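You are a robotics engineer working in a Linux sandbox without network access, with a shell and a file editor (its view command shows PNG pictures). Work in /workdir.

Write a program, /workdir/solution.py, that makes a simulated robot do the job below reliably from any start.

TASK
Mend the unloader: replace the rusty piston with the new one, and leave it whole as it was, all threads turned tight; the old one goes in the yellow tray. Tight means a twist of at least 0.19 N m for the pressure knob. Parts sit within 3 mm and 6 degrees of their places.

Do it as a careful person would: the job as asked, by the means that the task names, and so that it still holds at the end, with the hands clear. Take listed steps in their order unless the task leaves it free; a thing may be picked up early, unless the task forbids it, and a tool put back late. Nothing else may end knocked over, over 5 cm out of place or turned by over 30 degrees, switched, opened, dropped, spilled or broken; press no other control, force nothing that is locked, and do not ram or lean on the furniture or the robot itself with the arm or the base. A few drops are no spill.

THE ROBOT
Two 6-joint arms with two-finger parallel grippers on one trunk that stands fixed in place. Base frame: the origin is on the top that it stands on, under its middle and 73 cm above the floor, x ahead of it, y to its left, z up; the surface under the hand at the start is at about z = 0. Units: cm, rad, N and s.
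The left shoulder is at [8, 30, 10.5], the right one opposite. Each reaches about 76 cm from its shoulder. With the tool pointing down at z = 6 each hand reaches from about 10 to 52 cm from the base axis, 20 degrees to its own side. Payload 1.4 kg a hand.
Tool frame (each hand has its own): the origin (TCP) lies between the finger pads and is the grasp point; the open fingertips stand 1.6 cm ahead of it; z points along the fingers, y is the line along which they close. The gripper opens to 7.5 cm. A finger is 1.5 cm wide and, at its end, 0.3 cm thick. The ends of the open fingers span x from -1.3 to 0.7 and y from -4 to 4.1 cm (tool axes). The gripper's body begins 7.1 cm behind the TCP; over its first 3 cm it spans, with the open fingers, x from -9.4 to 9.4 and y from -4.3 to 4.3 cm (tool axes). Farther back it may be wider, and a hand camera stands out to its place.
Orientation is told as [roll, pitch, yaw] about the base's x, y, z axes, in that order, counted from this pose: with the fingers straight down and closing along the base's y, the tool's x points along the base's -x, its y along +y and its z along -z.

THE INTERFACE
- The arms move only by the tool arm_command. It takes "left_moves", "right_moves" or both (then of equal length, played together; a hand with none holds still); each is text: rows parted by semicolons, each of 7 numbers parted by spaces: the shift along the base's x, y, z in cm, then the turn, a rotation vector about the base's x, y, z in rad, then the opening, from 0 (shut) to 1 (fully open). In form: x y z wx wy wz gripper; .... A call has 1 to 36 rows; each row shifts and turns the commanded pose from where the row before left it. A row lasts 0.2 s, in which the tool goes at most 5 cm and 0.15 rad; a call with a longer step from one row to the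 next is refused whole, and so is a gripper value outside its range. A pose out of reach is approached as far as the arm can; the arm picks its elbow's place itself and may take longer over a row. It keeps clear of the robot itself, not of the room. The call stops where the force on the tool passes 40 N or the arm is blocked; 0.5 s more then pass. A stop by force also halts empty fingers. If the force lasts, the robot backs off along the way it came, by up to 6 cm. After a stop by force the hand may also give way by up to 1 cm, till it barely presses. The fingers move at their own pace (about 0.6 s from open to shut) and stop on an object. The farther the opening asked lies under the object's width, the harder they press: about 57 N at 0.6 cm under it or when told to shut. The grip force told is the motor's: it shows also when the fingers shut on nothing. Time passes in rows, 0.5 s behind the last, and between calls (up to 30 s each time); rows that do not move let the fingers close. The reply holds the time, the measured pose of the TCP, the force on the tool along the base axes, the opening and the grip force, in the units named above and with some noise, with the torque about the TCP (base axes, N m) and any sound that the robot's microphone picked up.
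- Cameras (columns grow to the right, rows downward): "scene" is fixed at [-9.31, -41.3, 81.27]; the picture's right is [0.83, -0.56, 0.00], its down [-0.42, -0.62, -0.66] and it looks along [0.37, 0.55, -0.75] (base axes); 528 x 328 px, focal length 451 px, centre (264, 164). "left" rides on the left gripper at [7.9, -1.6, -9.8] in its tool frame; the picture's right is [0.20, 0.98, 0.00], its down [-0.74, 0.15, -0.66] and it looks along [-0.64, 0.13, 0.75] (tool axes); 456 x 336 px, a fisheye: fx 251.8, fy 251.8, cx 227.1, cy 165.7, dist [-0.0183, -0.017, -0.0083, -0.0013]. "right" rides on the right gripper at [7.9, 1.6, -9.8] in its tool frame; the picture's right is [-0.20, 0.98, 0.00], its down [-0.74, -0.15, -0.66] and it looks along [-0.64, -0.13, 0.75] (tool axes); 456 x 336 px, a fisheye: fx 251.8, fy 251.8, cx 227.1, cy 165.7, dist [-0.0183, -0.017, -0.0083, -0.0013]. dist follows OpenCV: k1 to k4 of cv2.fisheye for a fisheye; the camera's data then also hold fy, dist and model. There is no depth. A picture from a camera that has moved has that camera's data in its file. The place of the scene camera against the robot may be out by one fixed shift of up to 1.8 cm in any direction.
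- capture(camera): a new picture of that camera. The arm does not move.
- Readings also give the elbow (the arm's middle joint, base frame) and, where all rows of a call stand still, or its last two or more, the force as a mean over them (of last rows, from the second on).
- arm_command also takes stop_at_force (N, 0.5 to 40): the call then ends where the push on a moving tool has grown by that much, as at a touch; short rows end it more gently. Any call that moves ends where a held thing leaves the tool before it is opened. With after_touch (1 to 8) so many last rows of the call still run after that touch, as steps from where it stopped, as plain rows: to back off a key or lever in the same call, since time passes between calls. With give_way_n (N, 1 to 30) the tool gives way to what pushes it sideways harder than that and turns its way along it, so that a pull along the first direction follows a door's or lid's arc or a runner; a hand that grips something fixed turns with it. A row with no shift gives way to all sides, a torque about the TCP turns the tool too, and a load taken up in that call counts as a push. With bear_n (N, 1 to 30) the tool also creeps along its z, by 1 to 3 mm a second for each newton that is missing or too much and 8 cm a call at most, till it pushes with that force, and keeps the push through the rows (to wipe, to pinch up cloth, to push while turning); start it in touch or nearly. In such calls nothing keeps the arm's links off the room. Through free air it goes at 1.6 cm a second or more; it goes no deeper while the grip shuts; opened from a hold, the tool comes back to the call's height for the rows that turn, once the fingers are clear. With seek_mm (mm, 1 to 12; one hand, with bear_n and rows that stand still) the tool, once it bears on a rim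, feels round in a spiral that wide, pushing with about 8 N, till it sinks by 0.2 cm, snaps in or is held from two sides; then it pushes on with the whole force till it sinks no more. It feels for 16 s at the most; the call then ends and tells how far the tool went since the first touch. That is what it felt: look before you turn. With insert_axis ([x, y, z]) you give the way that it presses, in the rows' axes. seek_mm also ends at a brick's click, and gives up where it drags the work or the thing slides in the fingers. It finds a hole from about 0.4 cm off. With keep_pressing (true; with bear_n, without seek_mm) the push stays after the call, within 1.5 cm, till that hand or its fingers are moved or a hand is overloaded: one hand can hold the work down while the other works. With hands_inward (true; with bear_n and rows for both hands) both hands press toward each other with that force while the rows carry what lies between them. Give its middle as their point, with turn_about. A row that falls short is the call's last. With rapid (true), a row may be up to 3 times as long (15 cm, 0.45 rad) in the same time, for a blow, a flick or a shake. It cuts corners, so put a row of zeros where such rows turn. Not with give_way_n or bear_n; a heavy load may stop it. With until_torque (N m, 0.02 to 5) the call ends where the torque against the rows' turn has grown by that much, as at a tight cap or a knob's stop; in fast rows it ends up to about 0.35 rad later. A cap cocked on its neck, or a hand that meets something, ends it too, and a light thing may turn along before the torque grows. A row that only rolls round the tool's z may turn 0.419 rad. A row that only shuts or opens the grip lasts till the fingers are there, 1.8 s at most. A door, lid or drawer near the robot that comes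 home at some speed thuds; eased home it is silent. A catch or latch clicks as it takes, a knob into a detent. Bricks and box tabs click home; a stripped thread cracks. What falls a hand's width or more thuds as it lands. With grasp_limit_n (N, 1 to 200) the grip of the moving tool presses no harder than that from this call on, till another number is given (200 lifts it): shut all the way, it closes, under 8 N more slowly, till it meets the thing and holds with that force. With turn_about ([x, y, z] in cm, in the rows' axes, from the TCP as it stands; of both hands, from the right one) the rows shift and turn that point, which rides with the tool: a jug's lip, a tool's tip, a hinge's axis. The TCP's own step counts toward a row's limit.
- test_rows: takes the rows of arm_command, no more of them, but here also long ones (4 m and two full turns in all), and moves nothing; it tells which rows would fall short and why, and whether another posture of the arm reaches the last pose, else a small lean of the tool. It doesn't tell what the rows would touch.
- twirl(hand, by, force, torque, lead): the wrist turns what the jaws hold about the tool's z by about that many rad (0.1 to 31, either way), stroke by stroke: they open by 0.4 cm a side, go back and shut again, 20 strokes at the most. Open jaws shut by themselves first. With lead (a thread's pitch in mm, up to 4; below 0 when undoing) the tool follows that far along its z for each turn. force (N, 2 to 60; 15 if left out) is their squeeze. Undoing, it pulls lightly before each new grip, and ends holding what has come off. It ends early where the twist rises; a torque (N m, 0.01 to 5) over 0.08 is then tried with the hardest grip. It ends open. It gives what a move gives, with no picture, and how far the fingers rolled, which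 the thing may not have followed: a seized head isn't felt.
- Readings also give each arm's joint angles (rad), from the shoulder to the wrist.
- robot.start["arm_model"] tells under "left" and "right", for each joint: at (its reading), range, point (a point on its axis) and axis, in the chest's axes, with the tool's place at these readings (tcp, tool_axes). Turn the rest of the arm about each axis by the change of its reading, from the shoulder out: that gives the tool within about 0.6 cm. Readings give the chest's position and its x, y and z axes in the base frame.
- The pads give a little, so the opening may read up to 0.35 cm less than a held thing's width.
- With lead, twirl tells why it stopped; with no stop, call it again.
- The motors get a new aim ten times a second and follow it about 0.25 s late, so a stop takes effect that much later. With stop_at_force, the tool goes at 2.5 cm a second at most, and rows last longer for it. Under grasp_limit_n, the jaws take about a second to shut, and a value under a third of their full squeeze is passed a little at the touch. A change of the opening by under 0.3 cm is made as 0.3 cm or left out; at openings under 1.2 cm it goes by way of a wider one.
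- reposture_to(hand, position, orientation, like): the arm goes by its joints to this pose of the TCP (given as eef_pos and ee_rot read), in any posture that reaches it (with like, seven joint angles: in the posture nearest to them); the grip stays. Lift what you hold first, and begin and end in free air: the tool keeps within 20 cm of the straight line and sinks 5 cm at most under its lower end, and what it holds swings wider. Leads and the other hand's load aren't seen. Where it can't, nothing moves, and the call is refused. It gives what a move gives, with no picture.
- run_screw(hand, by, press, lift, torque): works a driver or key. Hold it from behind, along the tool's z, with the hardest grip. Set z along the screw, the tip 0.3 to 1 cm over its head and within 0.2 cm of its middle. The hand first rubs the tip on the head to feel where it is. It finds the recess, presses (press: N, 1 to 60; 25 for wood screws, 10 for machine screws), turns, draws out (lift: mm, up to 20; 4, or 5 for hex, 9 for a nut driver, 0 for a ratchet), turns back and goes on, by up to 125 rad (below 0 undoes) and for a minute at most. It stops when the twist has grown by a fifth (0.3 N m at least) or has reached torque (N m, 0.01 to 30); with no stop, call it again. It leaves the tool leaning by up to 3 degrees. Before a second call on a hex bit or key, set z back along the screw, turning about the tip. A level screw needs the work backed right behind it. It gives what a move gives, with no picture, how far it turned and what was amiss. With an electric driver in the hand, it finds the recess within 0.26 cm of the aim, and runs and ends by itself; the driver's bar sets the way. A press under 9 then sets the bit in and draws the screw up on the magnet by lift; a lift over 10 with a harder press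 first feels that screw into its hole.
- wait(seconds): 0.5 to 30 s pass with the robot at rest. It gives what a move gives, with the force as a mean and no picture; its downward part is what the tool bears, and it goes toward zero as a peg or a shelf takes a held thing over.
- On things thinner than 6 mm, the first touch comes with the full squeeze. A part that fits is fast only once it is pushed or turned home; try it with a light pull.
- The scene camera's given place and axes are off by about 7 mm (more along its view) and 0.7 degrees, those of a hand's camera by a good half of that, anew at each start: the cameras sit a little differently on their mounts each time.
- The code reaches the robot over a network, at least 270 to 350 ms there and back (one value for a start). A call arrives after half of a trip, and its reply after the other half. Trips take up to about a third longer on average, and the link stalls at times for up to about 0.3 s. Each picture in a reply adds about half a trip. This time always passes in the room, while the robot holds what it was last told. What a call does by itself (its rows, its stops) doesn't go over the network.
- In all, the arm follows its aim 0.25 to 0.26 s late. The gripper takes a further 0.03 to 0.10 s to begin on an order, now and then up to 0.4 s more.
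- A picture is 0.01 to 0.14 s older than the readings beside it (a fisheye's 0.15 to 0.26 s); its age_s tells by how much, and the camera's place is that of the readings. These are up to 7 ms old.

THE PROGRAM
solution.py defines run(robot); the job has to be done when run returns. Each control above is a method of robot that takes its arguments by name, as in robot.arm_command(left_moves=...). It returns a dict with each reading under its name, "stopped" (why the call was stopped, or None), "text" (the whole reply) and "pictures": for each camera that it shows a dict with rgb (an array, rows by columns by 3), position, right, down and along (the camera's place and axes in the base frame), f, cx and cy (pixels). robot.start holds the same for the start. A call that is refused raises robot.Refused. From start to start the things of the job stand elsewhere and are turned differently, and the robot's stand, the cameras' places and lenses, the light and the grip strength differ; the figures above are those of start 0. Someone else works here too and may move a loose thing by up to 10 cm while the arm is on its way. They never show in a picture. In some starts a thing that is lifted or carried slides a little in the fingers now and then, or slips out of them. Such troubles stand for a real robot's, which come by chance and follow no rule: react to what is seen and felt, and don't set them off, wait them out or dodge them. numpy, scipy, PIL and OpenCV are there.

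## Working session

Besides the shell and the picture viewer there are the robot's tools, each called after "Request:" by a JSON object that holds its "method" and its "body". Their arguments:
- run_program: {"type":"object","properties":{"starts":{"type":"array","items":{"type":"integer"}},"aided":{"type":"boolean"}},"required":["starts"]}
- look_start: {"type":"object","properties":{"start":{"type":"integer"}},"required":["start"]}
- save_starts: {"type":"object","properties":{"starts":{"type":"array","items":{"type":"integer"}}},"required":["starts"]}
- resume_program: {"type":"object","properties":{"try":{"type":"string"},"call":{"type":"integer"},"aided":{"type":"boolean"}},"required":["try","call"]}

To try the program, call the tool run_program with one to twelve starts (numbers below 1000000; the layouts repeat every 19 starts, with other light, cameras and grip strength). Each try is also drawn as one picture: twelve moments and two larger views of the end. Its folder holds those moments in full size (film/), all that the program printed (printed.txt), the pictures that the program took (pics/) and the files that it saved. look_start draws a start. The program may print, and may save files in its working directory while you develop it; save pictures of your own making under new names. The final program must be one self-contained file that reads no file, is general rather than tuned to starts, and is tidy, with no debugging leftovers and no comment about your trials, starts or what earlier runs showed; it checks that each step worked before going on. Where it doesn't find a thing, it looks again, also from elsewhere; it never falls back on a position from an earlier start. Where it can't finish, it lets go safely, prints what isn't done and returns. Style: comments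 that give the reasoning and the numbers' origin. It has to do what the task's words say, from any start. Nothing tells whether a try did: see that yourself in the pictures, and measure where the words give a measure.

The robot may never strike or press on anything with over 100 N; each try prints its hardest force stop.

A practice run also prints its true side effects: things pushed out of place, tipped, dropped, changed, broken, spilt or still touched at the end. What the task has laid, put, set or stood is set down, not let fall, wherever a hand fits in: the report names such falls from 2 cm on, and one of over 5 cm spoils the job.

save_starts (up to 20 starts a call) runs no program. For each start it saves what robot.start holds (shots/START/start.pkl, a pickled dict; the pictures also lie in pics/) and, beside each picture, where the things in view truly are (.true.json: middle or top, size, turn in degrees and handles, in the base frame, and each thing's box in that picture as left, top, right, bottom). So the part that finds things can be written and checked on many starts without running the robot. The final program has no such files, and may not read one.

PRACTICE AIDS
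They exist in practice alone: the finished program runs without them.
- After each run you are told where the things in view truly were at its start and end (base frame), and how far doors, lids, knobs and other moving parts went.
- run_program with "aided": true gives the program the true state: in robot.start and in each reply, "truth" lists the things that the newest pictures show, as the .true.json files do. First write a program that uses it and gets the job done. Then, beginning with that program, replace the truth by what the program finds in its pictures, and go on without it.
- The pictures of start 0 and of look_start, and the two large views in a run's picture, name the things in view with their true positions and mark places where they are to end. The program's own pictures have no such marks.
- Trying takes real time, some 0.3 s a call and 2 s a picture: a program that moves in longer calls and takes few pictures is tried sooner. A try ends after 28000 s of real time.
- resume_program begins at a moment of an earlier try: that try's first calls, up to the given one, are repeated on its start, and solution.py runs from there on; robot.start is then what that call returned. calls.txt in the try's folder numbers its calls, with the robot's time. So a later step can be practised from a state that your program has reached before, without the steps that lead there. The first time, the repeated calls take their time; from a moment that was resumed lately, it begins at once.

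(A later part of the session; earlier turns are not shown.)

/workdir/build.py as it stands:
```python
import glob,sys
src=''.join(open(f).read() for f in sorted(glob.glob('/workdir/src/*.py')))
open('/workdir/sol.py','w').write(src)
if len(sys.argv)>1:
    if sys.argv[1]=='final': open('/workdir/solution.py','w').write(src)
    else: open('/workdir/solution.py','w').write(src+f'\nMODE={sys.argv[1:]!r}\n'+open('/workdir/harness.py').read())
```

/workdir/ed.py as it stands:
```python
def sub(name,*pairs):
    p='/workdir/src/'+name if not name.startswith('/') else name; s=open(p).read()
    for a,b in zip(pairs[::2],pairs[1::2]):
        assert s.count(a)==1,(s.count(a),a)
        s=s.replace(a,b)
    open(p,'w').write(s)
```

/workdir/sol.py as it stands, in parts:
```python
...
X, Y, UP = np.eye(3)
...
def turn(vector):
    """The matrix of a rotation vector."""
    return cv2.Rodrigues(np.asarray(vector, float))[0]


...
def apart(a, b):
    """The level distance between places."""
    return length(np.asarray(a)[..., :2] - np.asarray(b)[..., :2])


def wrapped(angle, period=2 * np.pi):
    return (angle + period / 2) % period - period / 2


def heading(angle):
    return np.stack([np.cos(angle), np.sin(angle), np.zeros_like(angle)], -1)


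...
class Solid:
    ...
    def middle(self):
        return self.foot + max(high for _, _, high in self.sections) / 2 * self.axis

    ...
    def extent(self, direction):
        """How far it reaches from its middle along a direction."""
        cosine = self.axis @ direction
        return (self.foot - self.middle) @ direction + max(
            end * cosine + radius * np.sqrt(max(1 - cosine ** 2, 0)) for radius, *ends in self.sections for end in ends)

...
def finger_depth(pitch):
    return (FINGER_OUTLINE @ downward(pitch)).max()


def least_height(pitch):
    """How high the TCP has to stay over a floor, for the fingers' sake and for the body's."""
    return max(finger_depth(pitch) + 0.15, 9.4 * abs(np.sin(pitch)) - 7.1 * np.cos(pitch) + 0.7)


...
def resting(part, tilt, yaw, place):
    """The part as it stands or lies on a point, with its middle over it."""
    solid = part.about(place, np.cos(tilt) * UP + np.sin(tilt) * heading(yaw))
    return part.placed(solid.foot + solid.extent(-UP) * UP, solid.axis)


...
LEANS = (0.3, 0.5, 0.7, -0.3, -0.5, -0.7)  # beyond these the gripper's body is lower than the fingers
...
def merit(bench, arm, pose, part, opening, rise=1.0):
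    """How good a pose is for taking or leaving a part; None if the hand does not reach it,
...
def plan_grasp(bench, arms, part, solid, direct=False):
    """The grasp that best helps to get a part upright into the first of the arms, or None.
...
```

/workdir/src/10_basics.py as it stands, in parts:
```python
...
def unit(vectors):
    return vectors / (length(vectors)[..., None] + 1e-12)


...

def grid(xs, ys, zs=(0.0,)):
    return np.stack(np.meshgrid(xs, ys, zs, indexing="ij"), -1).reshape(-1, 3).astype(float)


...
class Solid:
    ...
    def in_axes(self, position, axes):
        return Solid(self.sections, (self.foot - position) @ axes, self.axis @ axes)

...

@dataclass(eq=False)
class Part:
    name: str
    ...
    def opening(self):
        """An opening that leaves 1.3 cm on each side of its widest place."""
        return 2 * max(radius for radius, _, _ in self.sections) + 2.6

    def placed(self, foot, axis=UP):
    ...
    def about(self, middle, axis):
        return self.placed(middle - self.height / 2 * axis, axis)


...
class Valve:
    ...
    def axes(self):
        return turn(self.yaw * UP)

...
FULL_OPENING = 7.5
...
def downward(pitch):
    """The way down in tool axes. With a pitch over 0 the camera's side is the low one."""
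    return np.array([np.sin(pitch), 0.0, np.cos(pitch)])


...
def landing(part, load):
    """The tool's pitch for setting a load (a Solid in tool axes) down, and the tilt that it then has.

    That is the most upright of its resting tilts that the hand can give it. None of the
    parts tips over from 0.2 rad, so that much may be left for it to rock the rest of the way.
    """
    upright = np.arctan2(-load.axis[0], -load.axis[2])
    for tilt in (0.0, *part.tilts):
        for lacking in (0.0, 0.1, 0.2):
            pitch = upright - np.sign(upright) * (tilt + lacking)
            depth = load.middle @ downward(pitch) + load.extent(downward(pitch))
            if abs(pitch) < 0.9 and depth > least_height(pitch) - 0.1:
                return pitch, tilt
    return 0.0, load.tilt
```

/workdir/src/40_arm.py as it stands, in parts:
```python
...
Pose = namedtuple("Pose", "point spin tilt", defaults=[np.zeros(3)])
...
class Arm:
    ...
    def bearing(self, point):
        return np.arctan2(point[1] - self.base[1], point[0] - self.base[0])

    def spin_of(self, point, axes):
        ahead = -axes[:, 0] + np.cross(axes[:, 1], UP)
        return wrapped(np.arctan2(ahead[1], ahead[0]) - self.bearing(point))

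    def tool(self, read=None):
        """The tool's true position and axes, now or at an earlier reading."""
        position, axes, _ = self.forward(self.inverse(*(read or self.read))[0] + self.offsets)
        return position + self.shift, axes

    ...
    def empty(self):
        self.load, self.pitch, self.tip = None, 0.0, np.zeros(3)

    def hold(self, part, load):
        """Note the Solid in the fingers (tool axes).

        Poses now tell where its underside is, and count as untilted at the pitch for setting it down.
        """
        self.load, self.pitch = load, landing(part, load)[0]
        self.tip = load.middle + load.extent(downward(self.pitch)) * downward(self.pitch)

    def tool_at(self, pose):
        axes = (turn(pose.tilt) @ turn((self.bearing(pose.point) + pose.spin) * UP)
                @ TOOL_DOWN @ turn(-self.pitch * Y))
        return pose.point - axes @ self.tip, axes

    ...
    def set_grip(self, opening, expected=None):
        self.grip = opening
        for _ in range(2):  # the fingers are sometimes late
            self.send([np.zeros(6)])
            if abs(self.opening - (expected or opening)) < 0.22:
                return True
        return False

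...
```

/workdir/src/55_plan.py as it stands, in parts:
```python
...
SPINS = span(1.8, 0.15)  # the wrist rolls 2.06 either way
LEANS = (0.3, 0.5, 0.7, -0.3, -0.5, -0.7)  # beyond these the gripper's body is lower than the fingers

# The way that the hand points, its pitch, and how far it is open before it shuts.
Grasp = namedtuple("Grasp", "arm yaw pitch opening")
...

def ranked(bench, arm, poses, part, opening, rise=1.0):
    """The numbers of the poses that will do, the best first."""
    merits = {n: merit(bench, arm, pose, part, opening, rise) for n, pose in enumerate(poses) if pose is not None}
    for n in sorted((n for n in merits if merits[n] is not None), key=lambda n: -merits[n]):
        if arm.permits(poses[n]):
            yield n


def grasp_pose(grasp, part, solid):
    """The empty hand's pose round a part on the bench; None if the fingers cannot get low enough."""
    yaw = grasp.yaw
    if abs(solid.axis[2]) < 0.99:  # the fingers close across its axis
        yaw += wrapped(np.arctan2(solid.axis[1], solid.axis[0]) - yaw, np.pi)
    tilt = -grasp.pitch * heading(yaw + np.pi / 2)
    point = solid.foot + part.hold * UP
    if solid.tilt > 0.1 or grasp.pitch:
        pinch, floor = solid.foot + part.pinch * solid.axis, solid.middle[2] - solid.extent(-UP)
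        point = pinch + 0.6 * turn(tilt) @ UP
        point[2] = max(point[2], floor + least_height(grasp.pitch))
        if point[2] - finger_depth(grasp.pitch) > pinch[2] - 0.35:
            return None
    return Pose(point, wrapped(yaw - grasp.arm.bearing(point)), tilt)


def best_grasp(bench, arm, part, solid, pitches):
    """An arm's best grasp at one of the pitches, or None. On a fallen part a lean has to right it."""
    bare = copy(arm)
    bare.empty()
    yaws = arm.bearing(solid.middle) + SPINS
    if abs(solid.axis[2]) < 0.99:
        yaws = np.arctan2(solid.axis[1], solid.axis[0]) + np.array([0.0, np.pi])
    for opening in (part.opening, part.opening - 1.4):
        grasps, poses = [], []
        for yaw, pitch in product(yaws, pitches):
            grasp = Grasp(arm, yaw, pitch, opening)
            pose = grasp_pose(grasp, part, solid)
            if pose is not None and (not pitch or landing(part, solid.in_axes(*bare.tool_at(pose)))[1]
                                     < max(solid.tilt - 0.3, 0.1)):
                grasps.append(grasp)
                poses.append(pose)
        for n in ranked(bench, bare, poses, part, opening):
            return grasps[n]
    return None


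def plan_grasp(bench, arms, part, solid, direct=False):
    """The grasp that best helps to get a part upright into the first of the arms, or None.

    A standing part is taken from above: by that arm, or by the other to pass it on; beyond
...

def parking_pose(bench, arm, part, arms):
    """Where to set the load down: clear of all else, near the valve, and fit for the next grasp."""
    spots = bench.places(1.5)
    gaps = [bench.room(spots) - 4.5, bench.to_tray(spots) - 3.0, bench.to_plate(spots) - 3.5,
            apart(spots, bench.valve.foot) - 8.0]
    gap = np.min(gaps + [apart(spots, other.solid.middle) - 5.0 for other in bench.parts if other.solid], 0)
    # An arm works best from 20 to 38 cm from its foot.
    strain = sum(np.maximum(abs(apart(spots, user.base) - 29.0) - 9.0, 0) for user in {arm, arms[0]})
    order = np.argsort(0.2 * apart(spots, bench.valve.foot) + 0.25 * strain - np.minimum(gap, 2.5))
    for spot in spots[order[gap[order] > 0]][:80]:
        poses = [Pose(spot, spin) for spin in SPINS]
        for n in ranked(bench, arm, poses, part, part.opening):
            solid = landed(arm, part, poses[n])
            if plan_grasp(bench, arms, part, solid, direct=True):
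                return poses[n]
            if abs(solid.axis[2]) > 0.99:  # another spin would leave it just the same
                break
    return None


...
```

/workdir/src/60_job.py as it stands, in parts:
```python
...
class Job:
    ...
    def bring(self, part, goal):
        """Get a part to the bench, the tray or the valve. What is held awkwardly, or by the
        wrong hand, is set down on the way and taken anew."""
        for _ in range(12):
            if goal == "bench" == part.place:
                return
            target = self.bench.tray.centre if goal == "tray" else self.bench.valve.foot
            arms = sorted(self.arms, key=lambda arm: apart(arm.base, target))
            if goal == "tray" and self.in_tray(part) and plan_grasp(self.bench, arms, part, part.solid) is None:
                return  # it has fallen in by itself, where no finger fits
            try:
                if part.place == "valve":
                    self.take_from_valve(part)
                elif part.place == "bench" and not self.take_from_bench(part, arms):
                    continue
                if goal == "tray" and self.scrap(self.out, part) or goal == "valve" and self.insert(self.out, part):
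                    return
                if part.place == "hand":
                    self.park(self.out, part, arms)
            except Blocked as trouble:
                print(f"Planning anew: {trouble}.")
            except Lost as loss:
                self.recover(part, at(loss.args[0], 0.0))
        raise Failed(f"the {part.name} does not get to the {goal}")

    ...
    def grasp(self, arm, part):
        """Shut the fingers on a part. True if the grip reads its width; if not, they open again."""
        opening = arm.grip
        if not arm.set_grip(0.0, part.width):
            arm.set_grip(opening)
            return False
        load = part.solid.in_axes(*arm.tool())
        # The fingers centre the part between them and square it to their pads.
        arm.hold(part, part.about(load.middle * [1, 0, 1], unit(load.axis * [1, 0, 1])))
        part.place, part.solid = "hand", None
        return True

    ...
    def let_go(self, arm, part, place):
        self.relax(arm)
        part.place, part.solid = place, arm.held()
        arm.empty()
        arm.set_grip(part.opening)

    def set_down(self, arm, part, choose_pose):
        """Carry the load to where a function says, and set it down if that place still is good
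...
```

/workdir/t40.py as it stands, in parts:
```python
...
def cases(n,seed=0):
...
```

```bash
cd /workdir && cat > t41.py <<'E'
from t40 import *
def ok(bench,arm,part,skew,openings,pitches=(0,)):
    so=part.solid; ay=np.arctan2(so.axis[1],so.axis[0]); bare=copy(arm); bare.empty()
    for yaw in (ay+skew,ay+skew+np.pi):
      for pitch in pitches:
        for pinch in ([so.foot+part.pinch*so.axis] if abs(skew)<1 else [])+[so.middle]:
            floor=so.middle[2]-so.extent(-UP); tilt=-pitch*heading(yaw+np.pi/2)
            point=pinch+.6*turn(tilt)@UP; point[2]=max(point[2],floor+least_height(pitch))
            if point[2]-finger_depth(pitch)>pinch[2]-.35: continue
            pose=Pose(point,wrapped(yaw-arm.bearing(point)),tilt)
            for op in openings:
                if merit(bench,bare,pose,part,op) is not None: return True
    return False
C=collections.Counter();N=0
for bench,arms,part in cases(700):
    if abs(part.solid.axis[2])>.99: continue
    N+=1
    if plan_grasp(bench,arms,part,part.solid): continue
    o=(part.opening,part.opening-1.4)
    r=dict(mid=any(ok(bench,a,part,0,o) for a in arms),
      lean=any(ok(bench,a,part,0,o,LEANS) for a in arms),
      s4=any(ok(bench,a,part,s,o) for a in arms for s in(.4,-.4)),
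      s8=any(ok(bench,a,part,s,o) for a in arms for s in(.4,-.4,.8,-.8)),
      lw=any(ok(bench,a,part,np.pi/2,(min(part.height+1.4,7.5),)) for a in arms))
    others=[p for p in bench.parts if p is not part and p.solid is not None]
    o=min(others,key=lambda p:apart(p.solid.middle,part.solid.middle)); o.solid=None
    r['blk']=plan_grasp(bench,arms,part,part.solid) is not None
    print(part.name,round(np.degrees(part.solid.tilt)),(part.solid.middle-bench.valve.foot)[:2],'valve',bench.valve.foot[:2],'axis',round(np.degrees(np.arctan2(*part.solid.axis[1::-1]))),[k for k in r if r[k]])
    C['all']+=1
    for k in r: C[k]+=r[k]
    C['none']+=not any(r.values())
print(N,C)
E
python t41.py | tail -70
```

```text
new piston 95 [-4.48 -5.85] valve [33.27  2.39] axis -80 ['s4', 's8']
guide 53 [-6.77  2.65] valve [33.91 -1.29] axis -62 ['blk']
knob 90 [-6.14 -0.64] valve [34.9   2.89] axis 95 ['s8', 'lw']
new piston 95 [-17.51  13.45] valve [32.86  6.98] axis 105 ['lean', 's4', 's8', 'lw']
new piston 95 [ 6.48 17.82] valve [33.91 -1.29] axis 4 ['mid', 'lean', 's8', 'lw']
knob 90 [-12.65   3.91] valve [30.73 -6.87] axis -22 ['s8', 'lw', 'blk']
new piston 95 [  3.85 -10.76] valve [34.45  0.27] axis -50 ['mid', 's4', 's8', 'lw']
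new piston 95 [ 4.69 -4.8 ] valve [34.9   2.89] axis -127 ['s8', 'lw']
spring 90 [-4.77 -6.21] valve [33.27  2.39] axis -30 ['s8', 'lw']
new piston 95 [ 4.81 -0.64] valve [30.73 -6.87] axis 71 []
knob 90 [-6.13  4.8 ] valve [34.45  0.27] axis -50 ['mid', 'lean', 's4', 's8', 'lw']
spring 90 [ 7.5  10.44] valve [32.86  6.98] axis -29 ['lean', 's8']
new piston 95 [ 9.44 -9.57] valve [34.9   2.89] axis 133 ['lean', 's4', 's8']
new piston 95 [ 4.49 -0.82] valve [34.45  0.27] axis -108 []
new piston 95 [ 7.05 11.5 ] valve [33.91 -1.29] axis -10 ['lean', 's8', 'lw']
spring 90 [-11.14  -0.87] valve [33.27  2.39] axis 73 ['lw']
guide 53 [-10.91   4.37] valve [32.86  6.98] axis -138 ['s4', 's8', 'blk']
guide 53 [-6.48  0.24] valve [32.86  6.98] axis 64 ['blk']
guide 53 [1.43 7.58] valve [34.45  0.27] axis -119 ['lean', 's4', 's8']
spring 90 [4.14 9.18] valve [34.45  0.27] axis 145 ['s4', 's8', 'lw', 'blk']
new piston 95 [ 4.18 -5.38] valve [34.9   2.89] axis -104 ['s8', 'lw']
knob 90 [-11.11  -3.3 ] valve [34.9   2.89] axis 11 ['s4', 's8', 'lw', 'blk']
spring 90 [3.44 7.78] valve [34.45  0.27] axis -46 ['lean', 'lw']
spring 90 [3.72 6.65] valve [32.86  6.98] axis -48 ['lw']
guide 53 [-5.2   8.89] valve [33.27  2.39] axis -63 ['s8', 'lw']
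new piston 95 [1.25 7.25] valve [33.91 -1.29] axis 8 []
spring 90 [ 5.04 -1.95] valve [33.27  2.39] axis 49 []
new piston 95 [-5.81  0.94] valve [33.27  2.39] axis 1 ['lean', 's4', 's8']
spring 90 [10.12 -6.06] valve [30.73 -6.87] axis 44 ['lean', 's4', 's8']
new piston 95 [-2.85 -7.15] valve [33.27  2.39] axis -8 ['lw']
new piston 95 [ 7.79 17.43] valve [33.91 -1.29] axis 50 ['lean', 's4', 's8']
guide 53 [-7.25  3.34] valve [33.91 -1.29] axis -175 ['s4', 's8', 'blk']
spring 90 [5.32 2.37] valve [34.45  0.27] axis -93 ['lw']
new piston 95 [-7.9   5.47] valve [32.86  6.98] axis 24 ['s8', 'lw', 'blk']
guide 53 [5.33 4.63] valve [34.45  0.27] axis 87 ['s8', 'lw']
knob 90 [-10.65   2.2 ] valve [30.73 -6.87] axis 20 ['mid', 'lean', 's4', 's8', 'lw', 'blk']
guide 53 [4.78 5.89] valve [34.45  0.27] axis -46 ['s8', 'lw']
guide 53 [9.86 7.12] valve [34.45  0.27] axis -62 ['lean', 's4', 's8']
guide 53 [11.13  9.68] valve [34.45  0.27] axis 13 ['lean', 's8']
new piston 95 [-7.63  3.13] valve [32.86  6.98] axis -28 ['s8', 'blk']
guide 53 [-3.38  7.13] valve [30.73 -6.87] axis 29 ['lw']
spring 90 [-8.92  3.72] valve [34.9   2.89] axis -50 ['blk']
spring 90 [  8.59 -17.74] valve [33.91 -1.29] axis 47 ['s4', 's8']
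knob 90 [-6.03 -0.47] valve [33.91 -1.29] axis 113 ['lean', 's4', 's8', 'lw']
knob 90 [-5.25  1.84] valve [30.73 -6.87] axis 79 ['lw']
knob 90 [-6.41 -2.54] valve [30.73 -6.87] axis -68 ['lean', 's4', 's8', 'lw']
new piston 95 [5.66 9.6 ] valve [33.91 -1.29] axis -17 ['mid', 'lean', 's4', 's8', 'lw']
guide 53 [-3.87 13.97] valve [33.27  2.39] axis -47 ['s8', 'blk']
new piston 95 [-11.76   5.11] valve [32.86  6.98] axis -57 ['lean', 's4', 's8']
new piston 95 [-5.5  4.3] valve [30.73 -6.87] axis -79 ['mid', 'lean', 's4', 's8']
guide 53 [-3.98 13.26] valve [33.27  2.39] axis -40 ['s4', 's8', 'blk']
guide 53 [ 4.3 -2.1] valve [34.45  0.27] axis -67 []
new piston 95 [ 3.36 -8.41] valve [33.27  2.39] axis -49 ['lean', 's4', 's8']
spring 90 [-15.86  -3.6 ] valve [33.27  2.39] axis 39 ['mid', 's4', 's8']
knob 90 [-6.89  0.3 ] valve [32.86  6.98] axis -57 ['mid', 'lean', 's4', 's8', 'lw']
guide 53 [-4.33  6.65] valve [33.27  2.39] axis 38 ['s8', 'lw']
spring 90 [ 9.35 -5.1 ] valve [30.73 -6.87] axis -31 ['s4', 's8', 'lw']
spring 90 [-11.03  -1.74] valve [33.27  2.39] axis -152 ['s4', 's8', 'lw']
guide 53 [2.63 9.39] valve [34.45  0.27] axis -108 ['s4', 's8', 'lw', 'blk']
guide 53 [-8.94  6.26] valve [33.91 -1.29] axis -10 ['lean', 's4', 's8', 'lw', 'blk']
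guide 53 [-10.68  -4.5 ] valve [34.9   2.89] axis 159 ['s8', 'blk']
knob 90 [-8.21 -5.03] valve [32.86  6.98] axis -163 ['s4', 's8', 'lw']
spring 90 [-2.71  8.61] valve [34.45  0.27] axis -5 ['mid', 'lean', 's4', 's8', 'blk']
spring 90 [ 4.94 -4.24] valve [30.73 -6.87] axis -41 ['s4', 's8']
spring 90 [7.48 4.03] valve [32.86  6.98] axis -4 ['lean', 's8', 'lw']
knob 90 [-5.96  1.99] valve [34.9   2.89] axis 70 ['s8', 'lw']
spring 90 [ 9.49 -1.23] valve [30.73 -6.87] axis 10 ['mid', 'lean', 's4', 's8', 'lw']
new piston 95 [-5.16 -5.83] valve [33.27  2.39] axis -13 ['mid', 'lean', 's4', 's8']
new piston 95 [  9.18 -11.49] valve [34.9   2.89] axis 46 ['lean', 's4', 's8']
441 Counter({'all': 119, 's8': 89, 'lw': 56, 's4': 53, 'lean': 41, 'blk': 28, 'mid': 17, 'none': 13})
```

```bash
cd /workdir && python - <<'E'
from ed import sub
sub('10_basics.py','''def grid(xs, ys''','''def direction(vector):
    return np.arctan2(vector[1], vector[0])


def grid(xs, ys''','''    upright = np.arctan2(-load.axis[0], -load.axis[2])
    for tilt in (0.0, *part.tilts):
        for lacking in (0.0, 0.1, 0.2):
            pitch = upright - np.sign(upright) * (tilt + lacking)
            depth = load.middle @ downward(pitch) + load.extent(downward(pitch))
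            if abs(pitch) < 0.9 and depth > least_height(pitch) - 0.1:
                return pitch, tilt
    return 0.0, load.tilt
''','''    upright, by_its_ends = np.arctan2(-load.axis[0], -load.axis[2]), abs(load.axis[1]) > 0.5
    for tilt, lacking in product((0.0, *part.tilts), (0.0, 0.1, 0.2)):
        pitch = upright - np.sign(upright) * (tilt + lacking)
        depth = load.middle @ downward(pitch) + load.extent(downward(pitch))
        if not by_its_ends and abs(pitch) < 0.9 and depth > least_height(pitch) - 0.1:
            return pitch, tilt
    return 0.0, part.tilts[0]
''')
sub('40_arm.py','''        return np.arctan2(point[1] - self.base[1], point[0] - self.base[0])
''','''        return direction(point - self.base)
''','''        ahead = -axes[:, 0] + np.cross(axes[:, 1], UP)
        return wrapped(np.arctan2(ahead[1], ahead[0]) - self.bearing(point))
''','''        return wrapped(direction(np.cross(axes[:, 1], UP) - axes[:, 0]) - self.bearing(point))
''')
s=open('src/55_plan.py').read()
a=s.index('def grasp_pose('); b=s.index('def parking_pose(')
s=s[:a]+'''def grasp_pose(grasp, part, solid):
    """The empty hand's pose round a part on the bench; None if the fingers cannot get low enough."""
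    closing = heading(grasp.yaw + np.pi / 2)
    point, tilt = solid.foot + part.hold * UP, -grasp.pitch * closing
    if solid.tilt > 0.1 or grasp.pitch:
        pinch, floor = solid.foot + part.pinch * solid.axis, solid.middle[2] - solid.extent(-UP)
        point = pinch - (pinch - solid.middle) @ closing * closing + 0.6 * turn(tilt) @ UP
        point[2] = max(point[2], floor + least_height(grasp.pitch))
        if point[2] - finger_depth(grasp.pitch) > pinch[2] - 0.35:
            return None
    return Pose(point, wrapped(grasp.yaw - grasp.arm.bearing(point)), tilt)


def best_grasp(bench, arm, part, solid, pitches, skews):
    """An arm's best grasp at one of the pitches, or None. On a fallen part a lean has to right it.

    The fingers close across a lying part, or askew to that.
    """
    bare = copy(arm)
    bare.empty()
    yaws = arm.bearing(solid.middle) + SPINS
    if abs(solid.axis[2]) < 0.99:
        yaws = direction(solid.axis) + np.r_[skews, np.add(skews, np.pi)]
    for spare in (SPARE, SPARE / 2):
        grasps, poses = [], []
        for yaw, pitch in product(yaws, pitches):
            half_width = max(solid.extent(heading(yaw + side)) for side in (np.pi / 2, -np.pi / 2))
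            grasp = Grasp(arm, yaw, pitch, 2 * (half_width + spare))
            pose = grasp_pose(grasp, part, solid)
            if pose is not None and grasp.opening < FULL_OPENING and (
                    not pitch or landing(part, solid.in_axes(*bare.tool_at(pose)))[1] < max(solid.tilt - 0.3, 0.1)):
                grasps.append(grasp)
                poses.append(pose)
        for n in ranked(bench, bare, poses, part, [grasp.opening for grasp in grasps]):
            return grasps[n]
    return None


def plan_grasp(bench, arms, part, solid, direct=False):
    """The grasp that best helps to get a part upright into the first of the arms, or None.

    A standing part is taken from above: by that arm, or by the other to pass it on; beyond
    their reach, with a lean. A fallen one is taken with a lean towards its top, so that the
    opposite lean stands it up; failing that from above, to lay it down turned. With direct,
    only the first of these ways counts.
    """
    above, leaning, askew = ([0.0], [0.0]), (LEANS, [0.0]), ([0.0], SKEWS)
    ways = [above, leaning] if solid.tilt < 0.1 else [leaning, above, askew]
    if direct:
        ways, arms = ways[:1], arms[:1] if solid.tilt < 0.1 else arms
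    return next(filter(None, (best_grasp(bench, arm, part, solid, *way) for way in ways for arm in arms)), None)


def landed(arm, part, pose):
    """The Solid that the load will be when it has been let go at a pose."""
    return resting(part, landing(part, arm.load)[1], direction(arm.tool_at(pose)[1] @ arm.load.axis), pose.point)


'''+s[b:]
open('src/55_plan.py','w').write(s)
sub('55_plan.py','''than the fingers
''','''than the fingers
SKEWS = (0.4, -0.4, 0.8, -0.8, np.pi / 2)  # the shutting fingers turn a part square, or take it by its ends
''','''def ranked(bench, arm, poses, part, opening, rise=1.0):
    """The numbers of the poses that will do, the best first."""
    merits = {n: merit(bench, arm, pose, part, opening, rise) for n, pose in enumerate(poses) if pose is not None}
''','''def ranked(bench, arm, poses, part, openings, rise=1.0):
    """The numbers of the poses that will do, the best first. One opening may stand for all."""
    merits = {n: merit(bench, arm, pose, part, opening, rise)
              for n, (pose, opening) in enumerate(zip(poses, np.broadcast_to(openings, len(poses)))) if pose}
''')
sub('10_basics.py','''        """An opening that leaves 1.3 cm on each side of its widest place."""
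        return 2 * max(radius for radius, _, _ in self.sections) + 2.6
''','''        return 2 * (max(radius for radius, _, _ in self.sections) + SPARE)
''','''@dataclass(eq=False)
class Part:''','''SPARE = 1.3  # what the open fingers leave on each side of a part


@dataclass(eq=False)
class Part:''')
sub('60_job.py','''plan_grasp(self.bench, arms, part, part.solid) is None:
                return  # it has fallen in by itself, where no finger fits
''','''not plan_grasp(self.bench, arms, part, part.solid, direct=True):
                return  # it has fallen in by itself, where the fingers hardly fit
''','''        """Shut the fingers on a part. True if the grip reads its width; if not, they open again."""
        opening = arm.grip
        if not arm.set_grip(0.0, part.width):
            arm.set_grip(opening)
            return False
        load = part.solid.in_axes(*arm.tool())
        # The fingers centre the part between them and square it to their pads.
        arm.hold(part, part.about(load.middle * [1, 0, 1], unit(load.axis * [1, 0, 1])))
''','''        """Shut the fingers on a part. True if the grip reads its width (on a fallen part: any
        width); if not, they open again."""
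        opening = arm.grip
        if not arm.set_grip(0.0, part.width) and (part.solid.tilt < 0.1 or arm.opening < 0.8):
            arm.set_grip(opening)
            return False
        load = part.solid.in_axes(*arm.tool())
        # The fingers centre the part between them and square its side or its ends to their pads.
        axis = load.axis * ([1, 0, 1] if abs(load.axis[1]) < 0.75 else Y)
        arm.hold(part, part.about(load.middle * [1, 0, 1], unit(axis)))
''','''        arm.empty()
        arm.set_grip(part.opening)

''','''        arm.empty()
        arm.set_grip(np.clip(arm.opening + SPARE, part.opening, FULL_OPENING))

''')
E
python build.py && python t40.py 400
```

```text
('guide', 0) {'top': 29}
('guide', 53) {'none': 2, 'lean': 33, 'top': 22, 'blocker': 4}
('guide', 180) {'lean': 22, 'blocker': 5, 'top': 2}
('knob', 0) {'top': 17}
('knob', 90) {'lean': 20, 'top': 19, 'none': 5, 'blocker': 1}
('knob', 180) {'lean': 21}
('new piston', 0) {'top': 24}
('new piston', 95) {'lean': 21, 'top': 57, 'none': 4, 'blocker': 2}
('spring', 0) {'top': 19, 'lean': 2}
('spring', 90) {'none': 2, 'top': 61, 'lean': 6}
44.01515316963196
```

```bash
cd /workdir && python build.py dev 22:spring:valve:0.9 21:new:valve:0.9 23:guide:bench:0.9,new:valve:0.9 25:rusty:tray:0.9,guide:valve:0.9 26:knob:valve:0.9,spring:bench:0.9 27:new:valve:0.9,spring:valve:0.9 28:guide:valve:0.9,knob:bench:0.9 29:new:valve:0.9,guide:bench:0.9
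```

```text
(no output)
```

Request:
{"method": "run_program", "body": {"starts": [21,22,23,25,26,27,28,29], "aided": true}}

```text
start 21: the program ran to its end; ended at 458 s after 234 calls; force stops 0; side effects: none; picture: runs/030_start21/film.png
truly, at the start (base frame, cm): pressure knob middle [34.5, 7.0, 7.4], turned -90.0 degrees; scrap top [24.4, -5.8, 0.4], turned -85.0 degrees; rotor middle [38.5, -31.0, 1.9], turned -90.0 degrees; red spray tip middle [37.9, 36.5, 2.1], turned -90.0 degrees; green spray tip middle [42.3, 36.5, 2.1], turned -90.0 degrees; nozzle cone middle [35.5, -23.0, 3.4], turned -90.0 degrees; black spray tip middle [33.5, 36.5, 2.1], turned -90.0 degrees; gauze filter middle [29.5, -31.0, 1.3], turned -90.0 degrees; white spray tip middle [29.1, 36.5, 2.1], turned -90.0 degrees; nozzle inlet body middle [35.5, -42.0, 2.2], turned -90.0 degrees; yellow spray tip middle [24.7, 36.5, 2.1], turned -90.0 degrees; hour meter middle [23.5, 44.0, 1.3], turned -102.0 degrees; leaflet middle [62.9, -42.0, 13.3], turned -90.0 degrees; control panel middle [37.0, 56.5, 2.3], turned -90.0 degrees; leaflet middle [57.5, 6.8, 13.3], turned -86.0 degrees; pressure gauge middle [23.3, 52.0, 1.4], turned -65.0 degrees
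truly, at the end (base frame, cm): new piston middle [27.4, 22.0, 0.8], turned -65.0 degrees; piston guide middle [34.8, 18.6, 1.1], turned -72.0 degrees; blue spring middle [22.2, 12.9, 1.6], turned 110.0 degrees; pressure knob middle [22.1, 5.1, 3.0], turned -60.0 degrees; rusty piston middle [24.4, -6.2, 2.6], turned -176.0 degrees; scrap top [24.4, -5.8, 0.4], turned -85.0 degrees; gauze filter middle [29.5, -31.0, 1.3], turned -90.0 degrees; hour meter middle [23.5, 44.0, 1.3], turned -102.0 degrees; nozzle cone middle [35.5, -23.0, 3.4], turned -90.0 degrees; nozzle inlet body middle [35.5, -42.0, 2.2], turned -90.0 degrees; rotor middle [38.5, -31.0, 1.9], turned -90.0 degrees; control panel middle [37.0, 56.5, 2.3], turned -90.0 degrees; yellow tray middle [24.4, -5.8, 1.1], turned -85.0 degrees; leaflet middle [62.9, -42.0, 13.3], turned -90.0 degrees; leaflet middle [57.5, 6.8, 13.3], turned -86.0 degrees
['Stopped: no hand can get at the new piston. Not done: new piston to the valve, guide to the valve, spring to the valve, knob to the valve.', 'END', 'cpu 72 t 457.6 calls 234']

start 22: the program ran to its end; ended at 697 s after 414 calls; force stops 0; side effects: none; picture: runs/030_start22/film.png
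truly, at the start (base frame, cm): new piston middle [29.6, -9.5, 2.2], turned 134.0 degrees; pressure knob middle [34.5, 2.0, 7.4], turned -90.0 degrees; scrap top [19.3, 7.3, 0.4], turned 152.0 degrees; red spray tip middle [37.9, 31.5, 2.1], turned -90.0 degrees; green spray tip middle [42.3, 31.5, 2.1], turned -90.0 degrees; black spray tip middle [33.5, 31.5, 2.1], turned -90.0 degrees; nozzle cone middle [35.5, -28.0, 3.4], turned -90.0 degrees; rotor middle [38.5, -36.0, 1.9], turned -90.0 degrees; white spray tip middle [29.1, 31.5, 2.1], turned -90.0 degrees; gauze filter middle [29.5, -36.0, 1.3], turned -90.0 degrees; yellow spray tip middle [24.7, 31.5, 2.1], turned -90.0 degrees; hour meter middle [23.5, 39.0, 1.3], turned -102.0 degrees; nozzle inlet body middle [35.5, -47.0, 2.2], turned -90.0 degrees; control panel middle [37.0, 51.5, 2.3], turned -90.0 degrees; pressure gauge middle [23.3, 47.0, 1.4], turned -65.0 degrees; leaflet middle [52.3, 7.2, 13.3], turned -90.0 degrees
truly, at the end (base frame, cm): new piston middle [34.5, 2.0, 5.2], turned 143.0 degrees; piston guide middle [34.5, 2.0, 5.9], turned 173.0 degrees; blue spring middle [25.6, -2.5, 1.3], turned 91.0 degrees; pressure knob middle [34.7, 13.7, 3.0], turned 48.0 degrees; rusty piston middle [19.4, 7.7, 2.6], turned -96.0 degrees; scrap top [19.3, 7.3, 0.4], turned 152.0 degrees; yellow spray tip middle [24.7, 31.5, 2.1], turned -90.0 degrees; white spray tip middle [29.1, 31.5, 2.1], turned -90.0 degrees; hour meter middle [23.5, 39.0, 1.3], turned -102.0 degrees; gauze filter middle [29.5, -36.0, 1.3], turned -90.0 degrees; black spray tip middle [33.5, 31.5, 2.1], turned -90.0 degrees; nozzle cone middle [35.5, -28.0, 3.4], turned -90.0 degrees; pressure gauge middle [23.3,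 47.0, 1.4], turned -65.0 degrees; red spray tip middle [37.9, 31.5, 2.1], turned -90.0 degrees; rotor middle [38.5, -36.0, 1.9], turned -90.0 degrees; nozzle inlet body middle [35.5, -47.0, 2.2], turned -90.0 degrees
['Stopped: the spring does not get to the valve. Not done: spring to the valve, knob to the valve.', 'END', 'cpu 50 t 696.4 calls 414']

start 23: the program ran to its end; ended at 533 s after 232 calls; force stops 0; side effects: none; picture: runs/030_start23/film.png
truly, at the start (base frame, cm): new piston middle [40.4, 13.9, 2.2], turned -53.0 degrees; pressure knob middle [34.5, -3.0, 7.4], turned -90.0 degrees; scrap top [22.7, -19.6, 0.4], turned -128.0 degrees; red spray tip middle [37.9, 26.5, 2.1], turned -90.0 degrees; green spray tip middle [42.3, 26.5, 2.1], turned -90.0 degrees; nozzle cone middle [35.5, -33.0, 3.4], turned -90.0 degrees; black spray tip middle [33.5, 26.5, 2.1], turned -90.0 degrees; white spray tip middle [29.1, 26.5, 2.1], turned -90.0 degrees; rotor middle [38.5, -41.0, 1.9], turned -90.0 degrees; yellow spray tip middle [24.7, 26.5, 2.1], turned -90.0 degrees; gauze filter middle [29.5, -41.0, 1.3], turned -90.0 degrees; control panel middle [37.0, 46.5, 2.3], turned -90.0 degrees; hour meter middle [23.5, 34.0, 1.3], turned -102.0 degrees; pressure gauge middle [23.3, 42.0, 1.4], turned -65.0 degrees; yellow tray middle [22.7, -19.6, 1.1], turned -128.0 degrees; nozzle inlet body middle [35.5, -52.0, 2.2], turned -90.0 degrees
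truly, at the end (base frame, cm): new piston middle [7.9, 12.6, 0.8], turned 101.0 degrees; piston guide middle [25.7, 4.9, 1.1], turned -136.0 degrees; blue spring middle [34.6, -14.7, 1.6], turned -106.0 degrees; pressure knob middle [24.0, -3.2, 3.0], turned 47.0 degrees; rusty piston middle [22.2, -19.2, 2.6], turned -48.0 degrees; scrap top [22.7, -19.6, 0.4], turned -128.0 degrees; yellow spray tip middle [24.7, 26.5, 2.1], turned -90.0 degrees; white spray tip middle [29.1, 26.5, 2.1], turned -90.0 degrees; gauze filter middle [29.5, -41.0, 1.3], turned -90.0 degrees; nozzle cone middle [35.5, -33.0, 3.4], turned -90.0 degrees; yellow tray middle [22.7, -19.6, 1.1], turned -128.0 degrees; rotor middle [38.5, -41.0, 1.9], turned -90.0 degrees; green spray tip middle [42.3, 26.5, 2.1], turned -90.0 degrees; nozzle inlet body middle [35.5, -52.0, 2.2], turned -90.0 degrees; leaflet middle [62.9, 46.5, 13.3], turned -90.0 degrees
['Stopped: the new piston does not get to the valve. Not done: new piston to the valve, guide to the valve, spring to the valve, knob to the valve.', 'END', 'cpu 77 t 532.4 calls 232']

start 25: the program ran to its end; ended at 699 s after 413 calls; force stops 0; side effects: none; picture: runs/030_start25/film.png
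truly, at the start (base frame, cm): new piston middle [19.8, 8.7, 2.2], turned 161.0 degrees; pressure knob middle [29.5, -3.0, 7.4], turned -90.0 degrees; scrap top [15.1, -5.1, 0.4], turned -130.0 degrees; green spray tip middle [37.3, 26.5, 2.1], turned -90.0 degrees; red spray tip middle [32.9, 26.5, 2.1], turned -90.0 degrees; nozzle cone middle [30.5, -33.0, 3.4], turned -90.0 degrees; black spray tip middle [28.5, 26.5, 2.1], turned -90.0 degrees; rotor middle [33.5, -41.0, 1.9], turned -90.0 degrees; white spray tip middle [24.1, 26.5, 2.1], turned -90.0 degrees; control panel middle [32.0, 46.5, 2.3], turned -90.0 degrees; gauze filter middle [24.5, -41.0, 1.3], turned -90.0 degrees; yellow spray tip middle [19.7, 26.5, 2.1], turned -90.0 degrees; hour meter middle [18.5, 34.0, 1.3], turned -102.0 degrees; leaflet middle [57.9, 46.5, 13.3], turned -90.0 degrees; nozzle inlet body middle [30.5, -52.0, 2.2], turned -90.0 degrees; pressure gauge middle [18.3, 42.0, 1.4], turned -65.0 degrees
truly, at the end (base frame, cm): new piston middle [29.5, -3.0, 5.2], turned 140.0 degrees; piston guide middle [29.5, -3.0, 5.9], turned -21.0 degrees; blue spring middle [29.6, -3.0, 8.1], turned -54.0 degrees; pressure knob middle [29.5, -3.0, 7.4], turned 19.0 degrees; rusty piston middle [12.5, -8.0, 2.3], turned 148.0 degrees; scrap top [15.0, -5.2, 0.4], turned -130.0 degrees; hour meter middle [18.5, 34.0, 1.3], turned -102.0 degrees; yellow spray tip middle [19.7, 26.5, 2.1], turned -90.0 degrees; white spray tip middle [24.1, 26.5, 2.1], turned -90.0 degrees; nozzle cone middle [30.5, -33.0, 3.4], turned -90.0 degrees; pressure gauge middle [18.3, 42.0, 1.4], turned -65.0 degrees; black spray tip middle [28.5, 26.5, 2.1], turned -90.0 degrees; gauze filter middle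 [24.5, -41.0, 1.3], turned -90.0 degrees; red spray tip middle [32.9, 26.5, 2.1], turned -90.0 degrees; rotor middle [33.5, -41.0, 1.9], turned -90.0 degrees; soap knob middle [18.8, 48.9, 0.9], turned -130.0 degrees
['END', 'cpu 64 t 698.5 calls 413']

start 26: the program ran to its end; ended at 659 s after 373 calls; force stops 0; side effects: none; picture: runs/030_start26/film.png
truly, at the start (base frame, cm): new piston middle [28.5, 26.9, 2.2], turned -143.0 degrees; pressure knob middle [29.5, 12.0, 7.4], turned -90.0 degrees; scrap top [38.0, 17.6, 0.4], turned 14.0 degrees; rotor middle [33.5, -26.0, 1.9], turned -90.0 degrees; green spray tip middle [37.3, 41.5, 2.1], turned -90.0 degrees; nozzle inlet body middle [30.5, -37.0, 2.2], turned -90.0 degrees; yellow tray middle [38.0, 17.6, 1.1], turned 14.0 degrees; red spray tip middle [32.9, 41.5, 2.1], turned -90.0 degrees; nozzle cone middle [30.5, -18.0, 3.4], turned -90.0 degrees; black spray tip middle [28.5, 41.5, 2.1], turned -90.0 degrees; gauze filter middle [24.5, -26.0, 1.3], turned -90.0 degrees; leaflet middle [57.9, -37.0, 13.3], turned -90.0 degrees; white spray tip middle [24.1, 41.5, 2.1], turned -90.0 degrees; leaflet middle [56.2, 14.5, 13.3], turned -90.0 degrees; yellow spray tip middle [19.7, 41.5, 2.1], turned -90.0 degrees; hour meter middle [18.5, 49.0, 1.3], turned -102.0 degrees
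truly, at the end (base frame, cm): pressure knob middle [29.5, 12.0, 7.4], turned 65.0 degrees; rusty piston middle [38.7, 17.8, 2.6], turned -4.0 degrees; scrap top [38.0, 17.6, 0.4], turned 14.0 degrees; yellow spray tip middle [19.7, 41.5, 2.1], turned -90.0 degrees; white spray tip middle [24.1, 41.5, 2.1], turned -90.0 degrees; gauze filter middle [24.5, -26.0, 1.3], turned -90.0 degrees; black spray tip middle [28.5, 41.5, 2.1], turned -90.0 degrees; nozzle inlet body middle [30.5, -37.0, 2.2], turned -90.0 degrees; red spray tip middle [32.9, 41.5, 2.1], turned -90.0 degrees; rotor middle [33.5, -26.0, 1.9], turned -90.0 degrees; hour meter middle [18.5, 49.0, 1.3], turned -102.0 degrees; nozzle cone middle [30.5, -18.0, 3.4], turned -90.0 degrees; green spray tip middle [37.3, 41.5, 2.1], turned -90.0 degrees; yellow tray middle [38.0, 17.6, 1.1], turned 14.0 degrees; pressure gauge middle [18.3, 57.0, 1.4], turned -65.0 degrees; control panel middle [32.0, 61.5, 2.3], turned -90.0 degrees
['END', 'cpu 58 t 658.4 calls 373']

start 27: the program ran to its end; ended at 437 s after 210 calls; force stops 0; side effects: none; picture: runs/030_start27/film.png
truly, at the start (base frame, cm): new piston middle [37.0, -9.5, 2.2], turned 72.0 degrees; pressure knob middle [29.5, -3.0, 7.4], turned -90.0 degrees; scrap top [20.1, -16.1, 0.4], turned -68.0 degrees; green spray tip middle [37.3, 26.5, 2.1], turned -90.0 degrees; red spray tip middle [32.9, 26.5, 2.1], turned -90.0 degrees; nozzle cone middle [30.5, -33.0, 3.4], turned -90.0 degrees; black spray tip middle [28.5, 26.5, 2.1], turned -90.0 degrees; rotor middle [33.5, -41.0, 1.9], turned -90.0 degrees; white spray tip middle [24.1, 26.5, 2.1], turned -90.0 degrees; control panel middle [32.0, 46.5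, 2.3], turned -90.0 degrees; gauze filter middle [24.5, -41.0, 1.3], turned -90.0 degrees; leaflet middle [57.9, 46.5, 13.3], turned -90.0 degrees; nozzle inlet body middle [30.5, -52.0, 2.2], turned -90.0 degrees; yellow tray middle [20.1, -16.1, 1.1], turned -68.0 degrees; pressure gauge middle [18.3, 42.0, 1.4], turned -65.0 degrees; leaflet middle [57.9, -52.0, 13.3], turned -90.0 degrees
truly, at the end (base frame, cm): new piston middle [21.4, -0.6, 0.8], turned -146.0 degrees; piston guide middle [34.1, -16.3, 1.1], turned -112.0 degrees; blue spring middle [20.7, 4.2, 1.6], turned -90.0 degrees; pressure knob middle [19.1, -2.7, 3.0], turned 35.0 degrees; rusty piston middle [20.1, -16.5, 2.6], turned -95.0 degrees; scrap top [20.1, -16.2, 0.4], turned -68.0 degrees; nozzle cone middle [30.5, -33.0, 3.4], turned -90.0 degrees; gauze filter middle [24.5, -41.0, 1.3], turned -90.0 degrees; rotor middle [33.5, -41.0, 1.9], turned -90.0 degrees; yellow tray middle [20.1, -16.2, 1.1], turned -68.0 degrees; nozzle inlet body middle [30.5, -52.0, 2.2], turned -90.0 degrees; leaflet middle [57.9, 46.5, 13.3], turned -90.0 degrees; leaflet middle [57.9, -52.0, 13.3], turned -90.0 degrees; leaflet middle [51.1, -3.2, 13.3], turned -87.0 degrees
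['Stopped: no hand can get at the new piston. Not done: new piston to the valve, guide to the valve, spring to the valve, knob to the valve.', 'END', 'cpu 81 t 436.9 calls 210']

start 28: the program ran to its end; ended at 827 s after 436 calls; force stops 0; side effects: none; picture: runs/030_start28/film.png
truly, at the start (base frame, cm): new piston middle [30.1, 21.5, 2.2], turned -157.0 degrees; pressure knob middle [29.5, 7.0, 7.4], turned -90.0 degrees; scrap top [19.4, -1.7, 0.4], turned -155.0 degrees; rotor middle [33.5, -31.0, 1.9], turned -90.0 degrees; black spray tip middle [28.5, 36.5, 2.1], turned -90.0 degrees; red spray tip middle [32.9, 36.5, 2.1], turned -90.0 degrees; white spray tip middle [24.1, 36.5, 2.1], turned -90.0 degrees; green spray tip middle [37.3, 36.5, 2.1], turned -90.0 degrees; nozzle cone middle [30.5, -23.0, 3.4], turned -90.0 degrees; yellow spray tip middle [19.7, 36.5, 2.1], turned -90.0 degrees; nozzle inlet body middle [30.5, -42.0, 2.2], turned -90.0 degrees; gauze filter middle [24.5, -31.0, 1.3], turned -90.0 degrees; leaflet middle [57.9, -42.0, 13.3], turned -90.0 degrees; hour meter middle [18.5, 44.0, 1.3], turned -102.0 degrees; pressure gauge middle [18.3, 52.0, 1.4], turned -65.0 degrees; control panel middle [32.0, 56.5, 2.3], turned -90.0 degrees
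truly, at the end (base frame, cm): pressure knob middle [29.5, 7.0, 7.4], turned 74.0 degrees; rusty piston middle [19.3, -2.2, 2.6], turned -122.0 degrees; scrap top [19.4, -1.7, 0.4], turned -155.0 degrees; yellow spray tip middle [19.7, 36.5, 2.1], turned -90.0 degrees; white spray tip middle [24.1, 36.5, 2.1], turned -90.0 degrees; gauze filter middle [24.5, -31.0, 1.3], turned -90.0 degrees; black spray tip middle [28.5, 36.5, 2.1], turned -90.0 degrees; red spray tip middle [32.9, 36.5, 2.1], turned -90.0 degrees; hour meter middle [18.5, 44.0, 1.3], turned -102.0 degrees; nozzle cone middle [30.5, -23.0, 3.4], turned -90.0 degrees; rotor middle [33.5, -31.0, 1.9], turned -90.0 degrees; nozzle inlet body middle [30.5, -42.0, 2.2], turned -90.0 degrees; green spray tip middle [37.3, 36.5, 2.1], turned -90.0 degrees; pressure gauge middle [18.3, 52.0, 1.4], turned -65.0 degrees; control panel middle [32.0, 56.5, 2.3], turned -90.0 degrees; soap knob middle [18.8, 58.9, 0.9], turned -130.0 degrees
['END', 'cpu 147 t 826.5 calls 436']

start 29: the program ran to its end; ended at 422 s after 216 calls; force stops 0; side effects: none; picture: runs/030_start29/film.png
truly, at the start (base frame, cm): new piston middle [40.1, -10.4, 2.2], turned 129.0 degrees; pressure knob middle [34.5, 2.0, 7.4], turned -90.0 degrees; scrap top [20.7, 13.9, 0.4], turned 5.0 degrees; red spray tip middle [37.9, 31.5, 2.1], turned -90.0 degrees; green spray tip middle [42.3, 31.5, 2.1], turned -90.0 degrees; nozzle cone middle [35.5, -28.0, 3.4], turned -90.0 degrees; black spray tip middle [33.5, 31.5, 2.1], turned -90.0 degrees; rotor middle [38.5, -36.0, 1.9], turned -90.0 degrees; white spray tip middle [29.1, 31.5, 2.1], turned -90.0 degrees; gauze filter middle [29.5, -36.0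, 1.3], turned -90.0 degrees; yellow spray tip middle [24.7, 31.5, 2.1], turned -90.0 degrees; nozzle inlet body middle [35.5, -47.0, 2.2], turned -90.0 degrees; hour meter middle [23.5, 39.0, 1.3], turned -102.0 degrees; control panel middle [37.0, 51.5, 2.3], turned -90.0 degrees; pressure gauge middle [23.3, 47.0, 1.4], turned -65.0 degrees; yellow tray middle [20.7, 13.9, 1.1], turned 5.0 degrees
truly, at the end (base frame, cm): new piston middle [10.4, -11.9, 0.8], turned 121.0 degrees; piston guide middle [24.7, -5.6, 1.3], turned -32.0 degrees; blue spring middle [34.5, 13.6, 1.6], turned -76.0 degrees; pressure knob middle [24.0, 2.0, 3.0], turned -60.0 degrees; yellow spray tip middle [24.7, 31.5, 2.1], turned -90.0 degrees; gauze filter middle [29.5, -36.0, 1.3], turned -90.0 degrees; nozzle cone middle [35.5, -28.0, 3.4], turned -90.0 degrees; rotor middle [38.5, -36.0, 1.9], turned -90.0 degrees; nozzle inlet body middle [35.5, -47.0, 2.2], turned -90.0 degrees; yellow tray middle [20.7, 13.9, 1.1], turned 5.0 degrees; control panel middle [37.0, 51.5, 2.3], turned -90.0 degrees; leaflet middle [62.9, -47.0, 13.3], turned -90.0 degrees
['Stopped: the new piston does not get to the valve. Not done: new piston to the valve, guide to the valve, spring to the valve, knob to the valve.', 'END', 'cpu 68 t 422.1 calls 216']
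```

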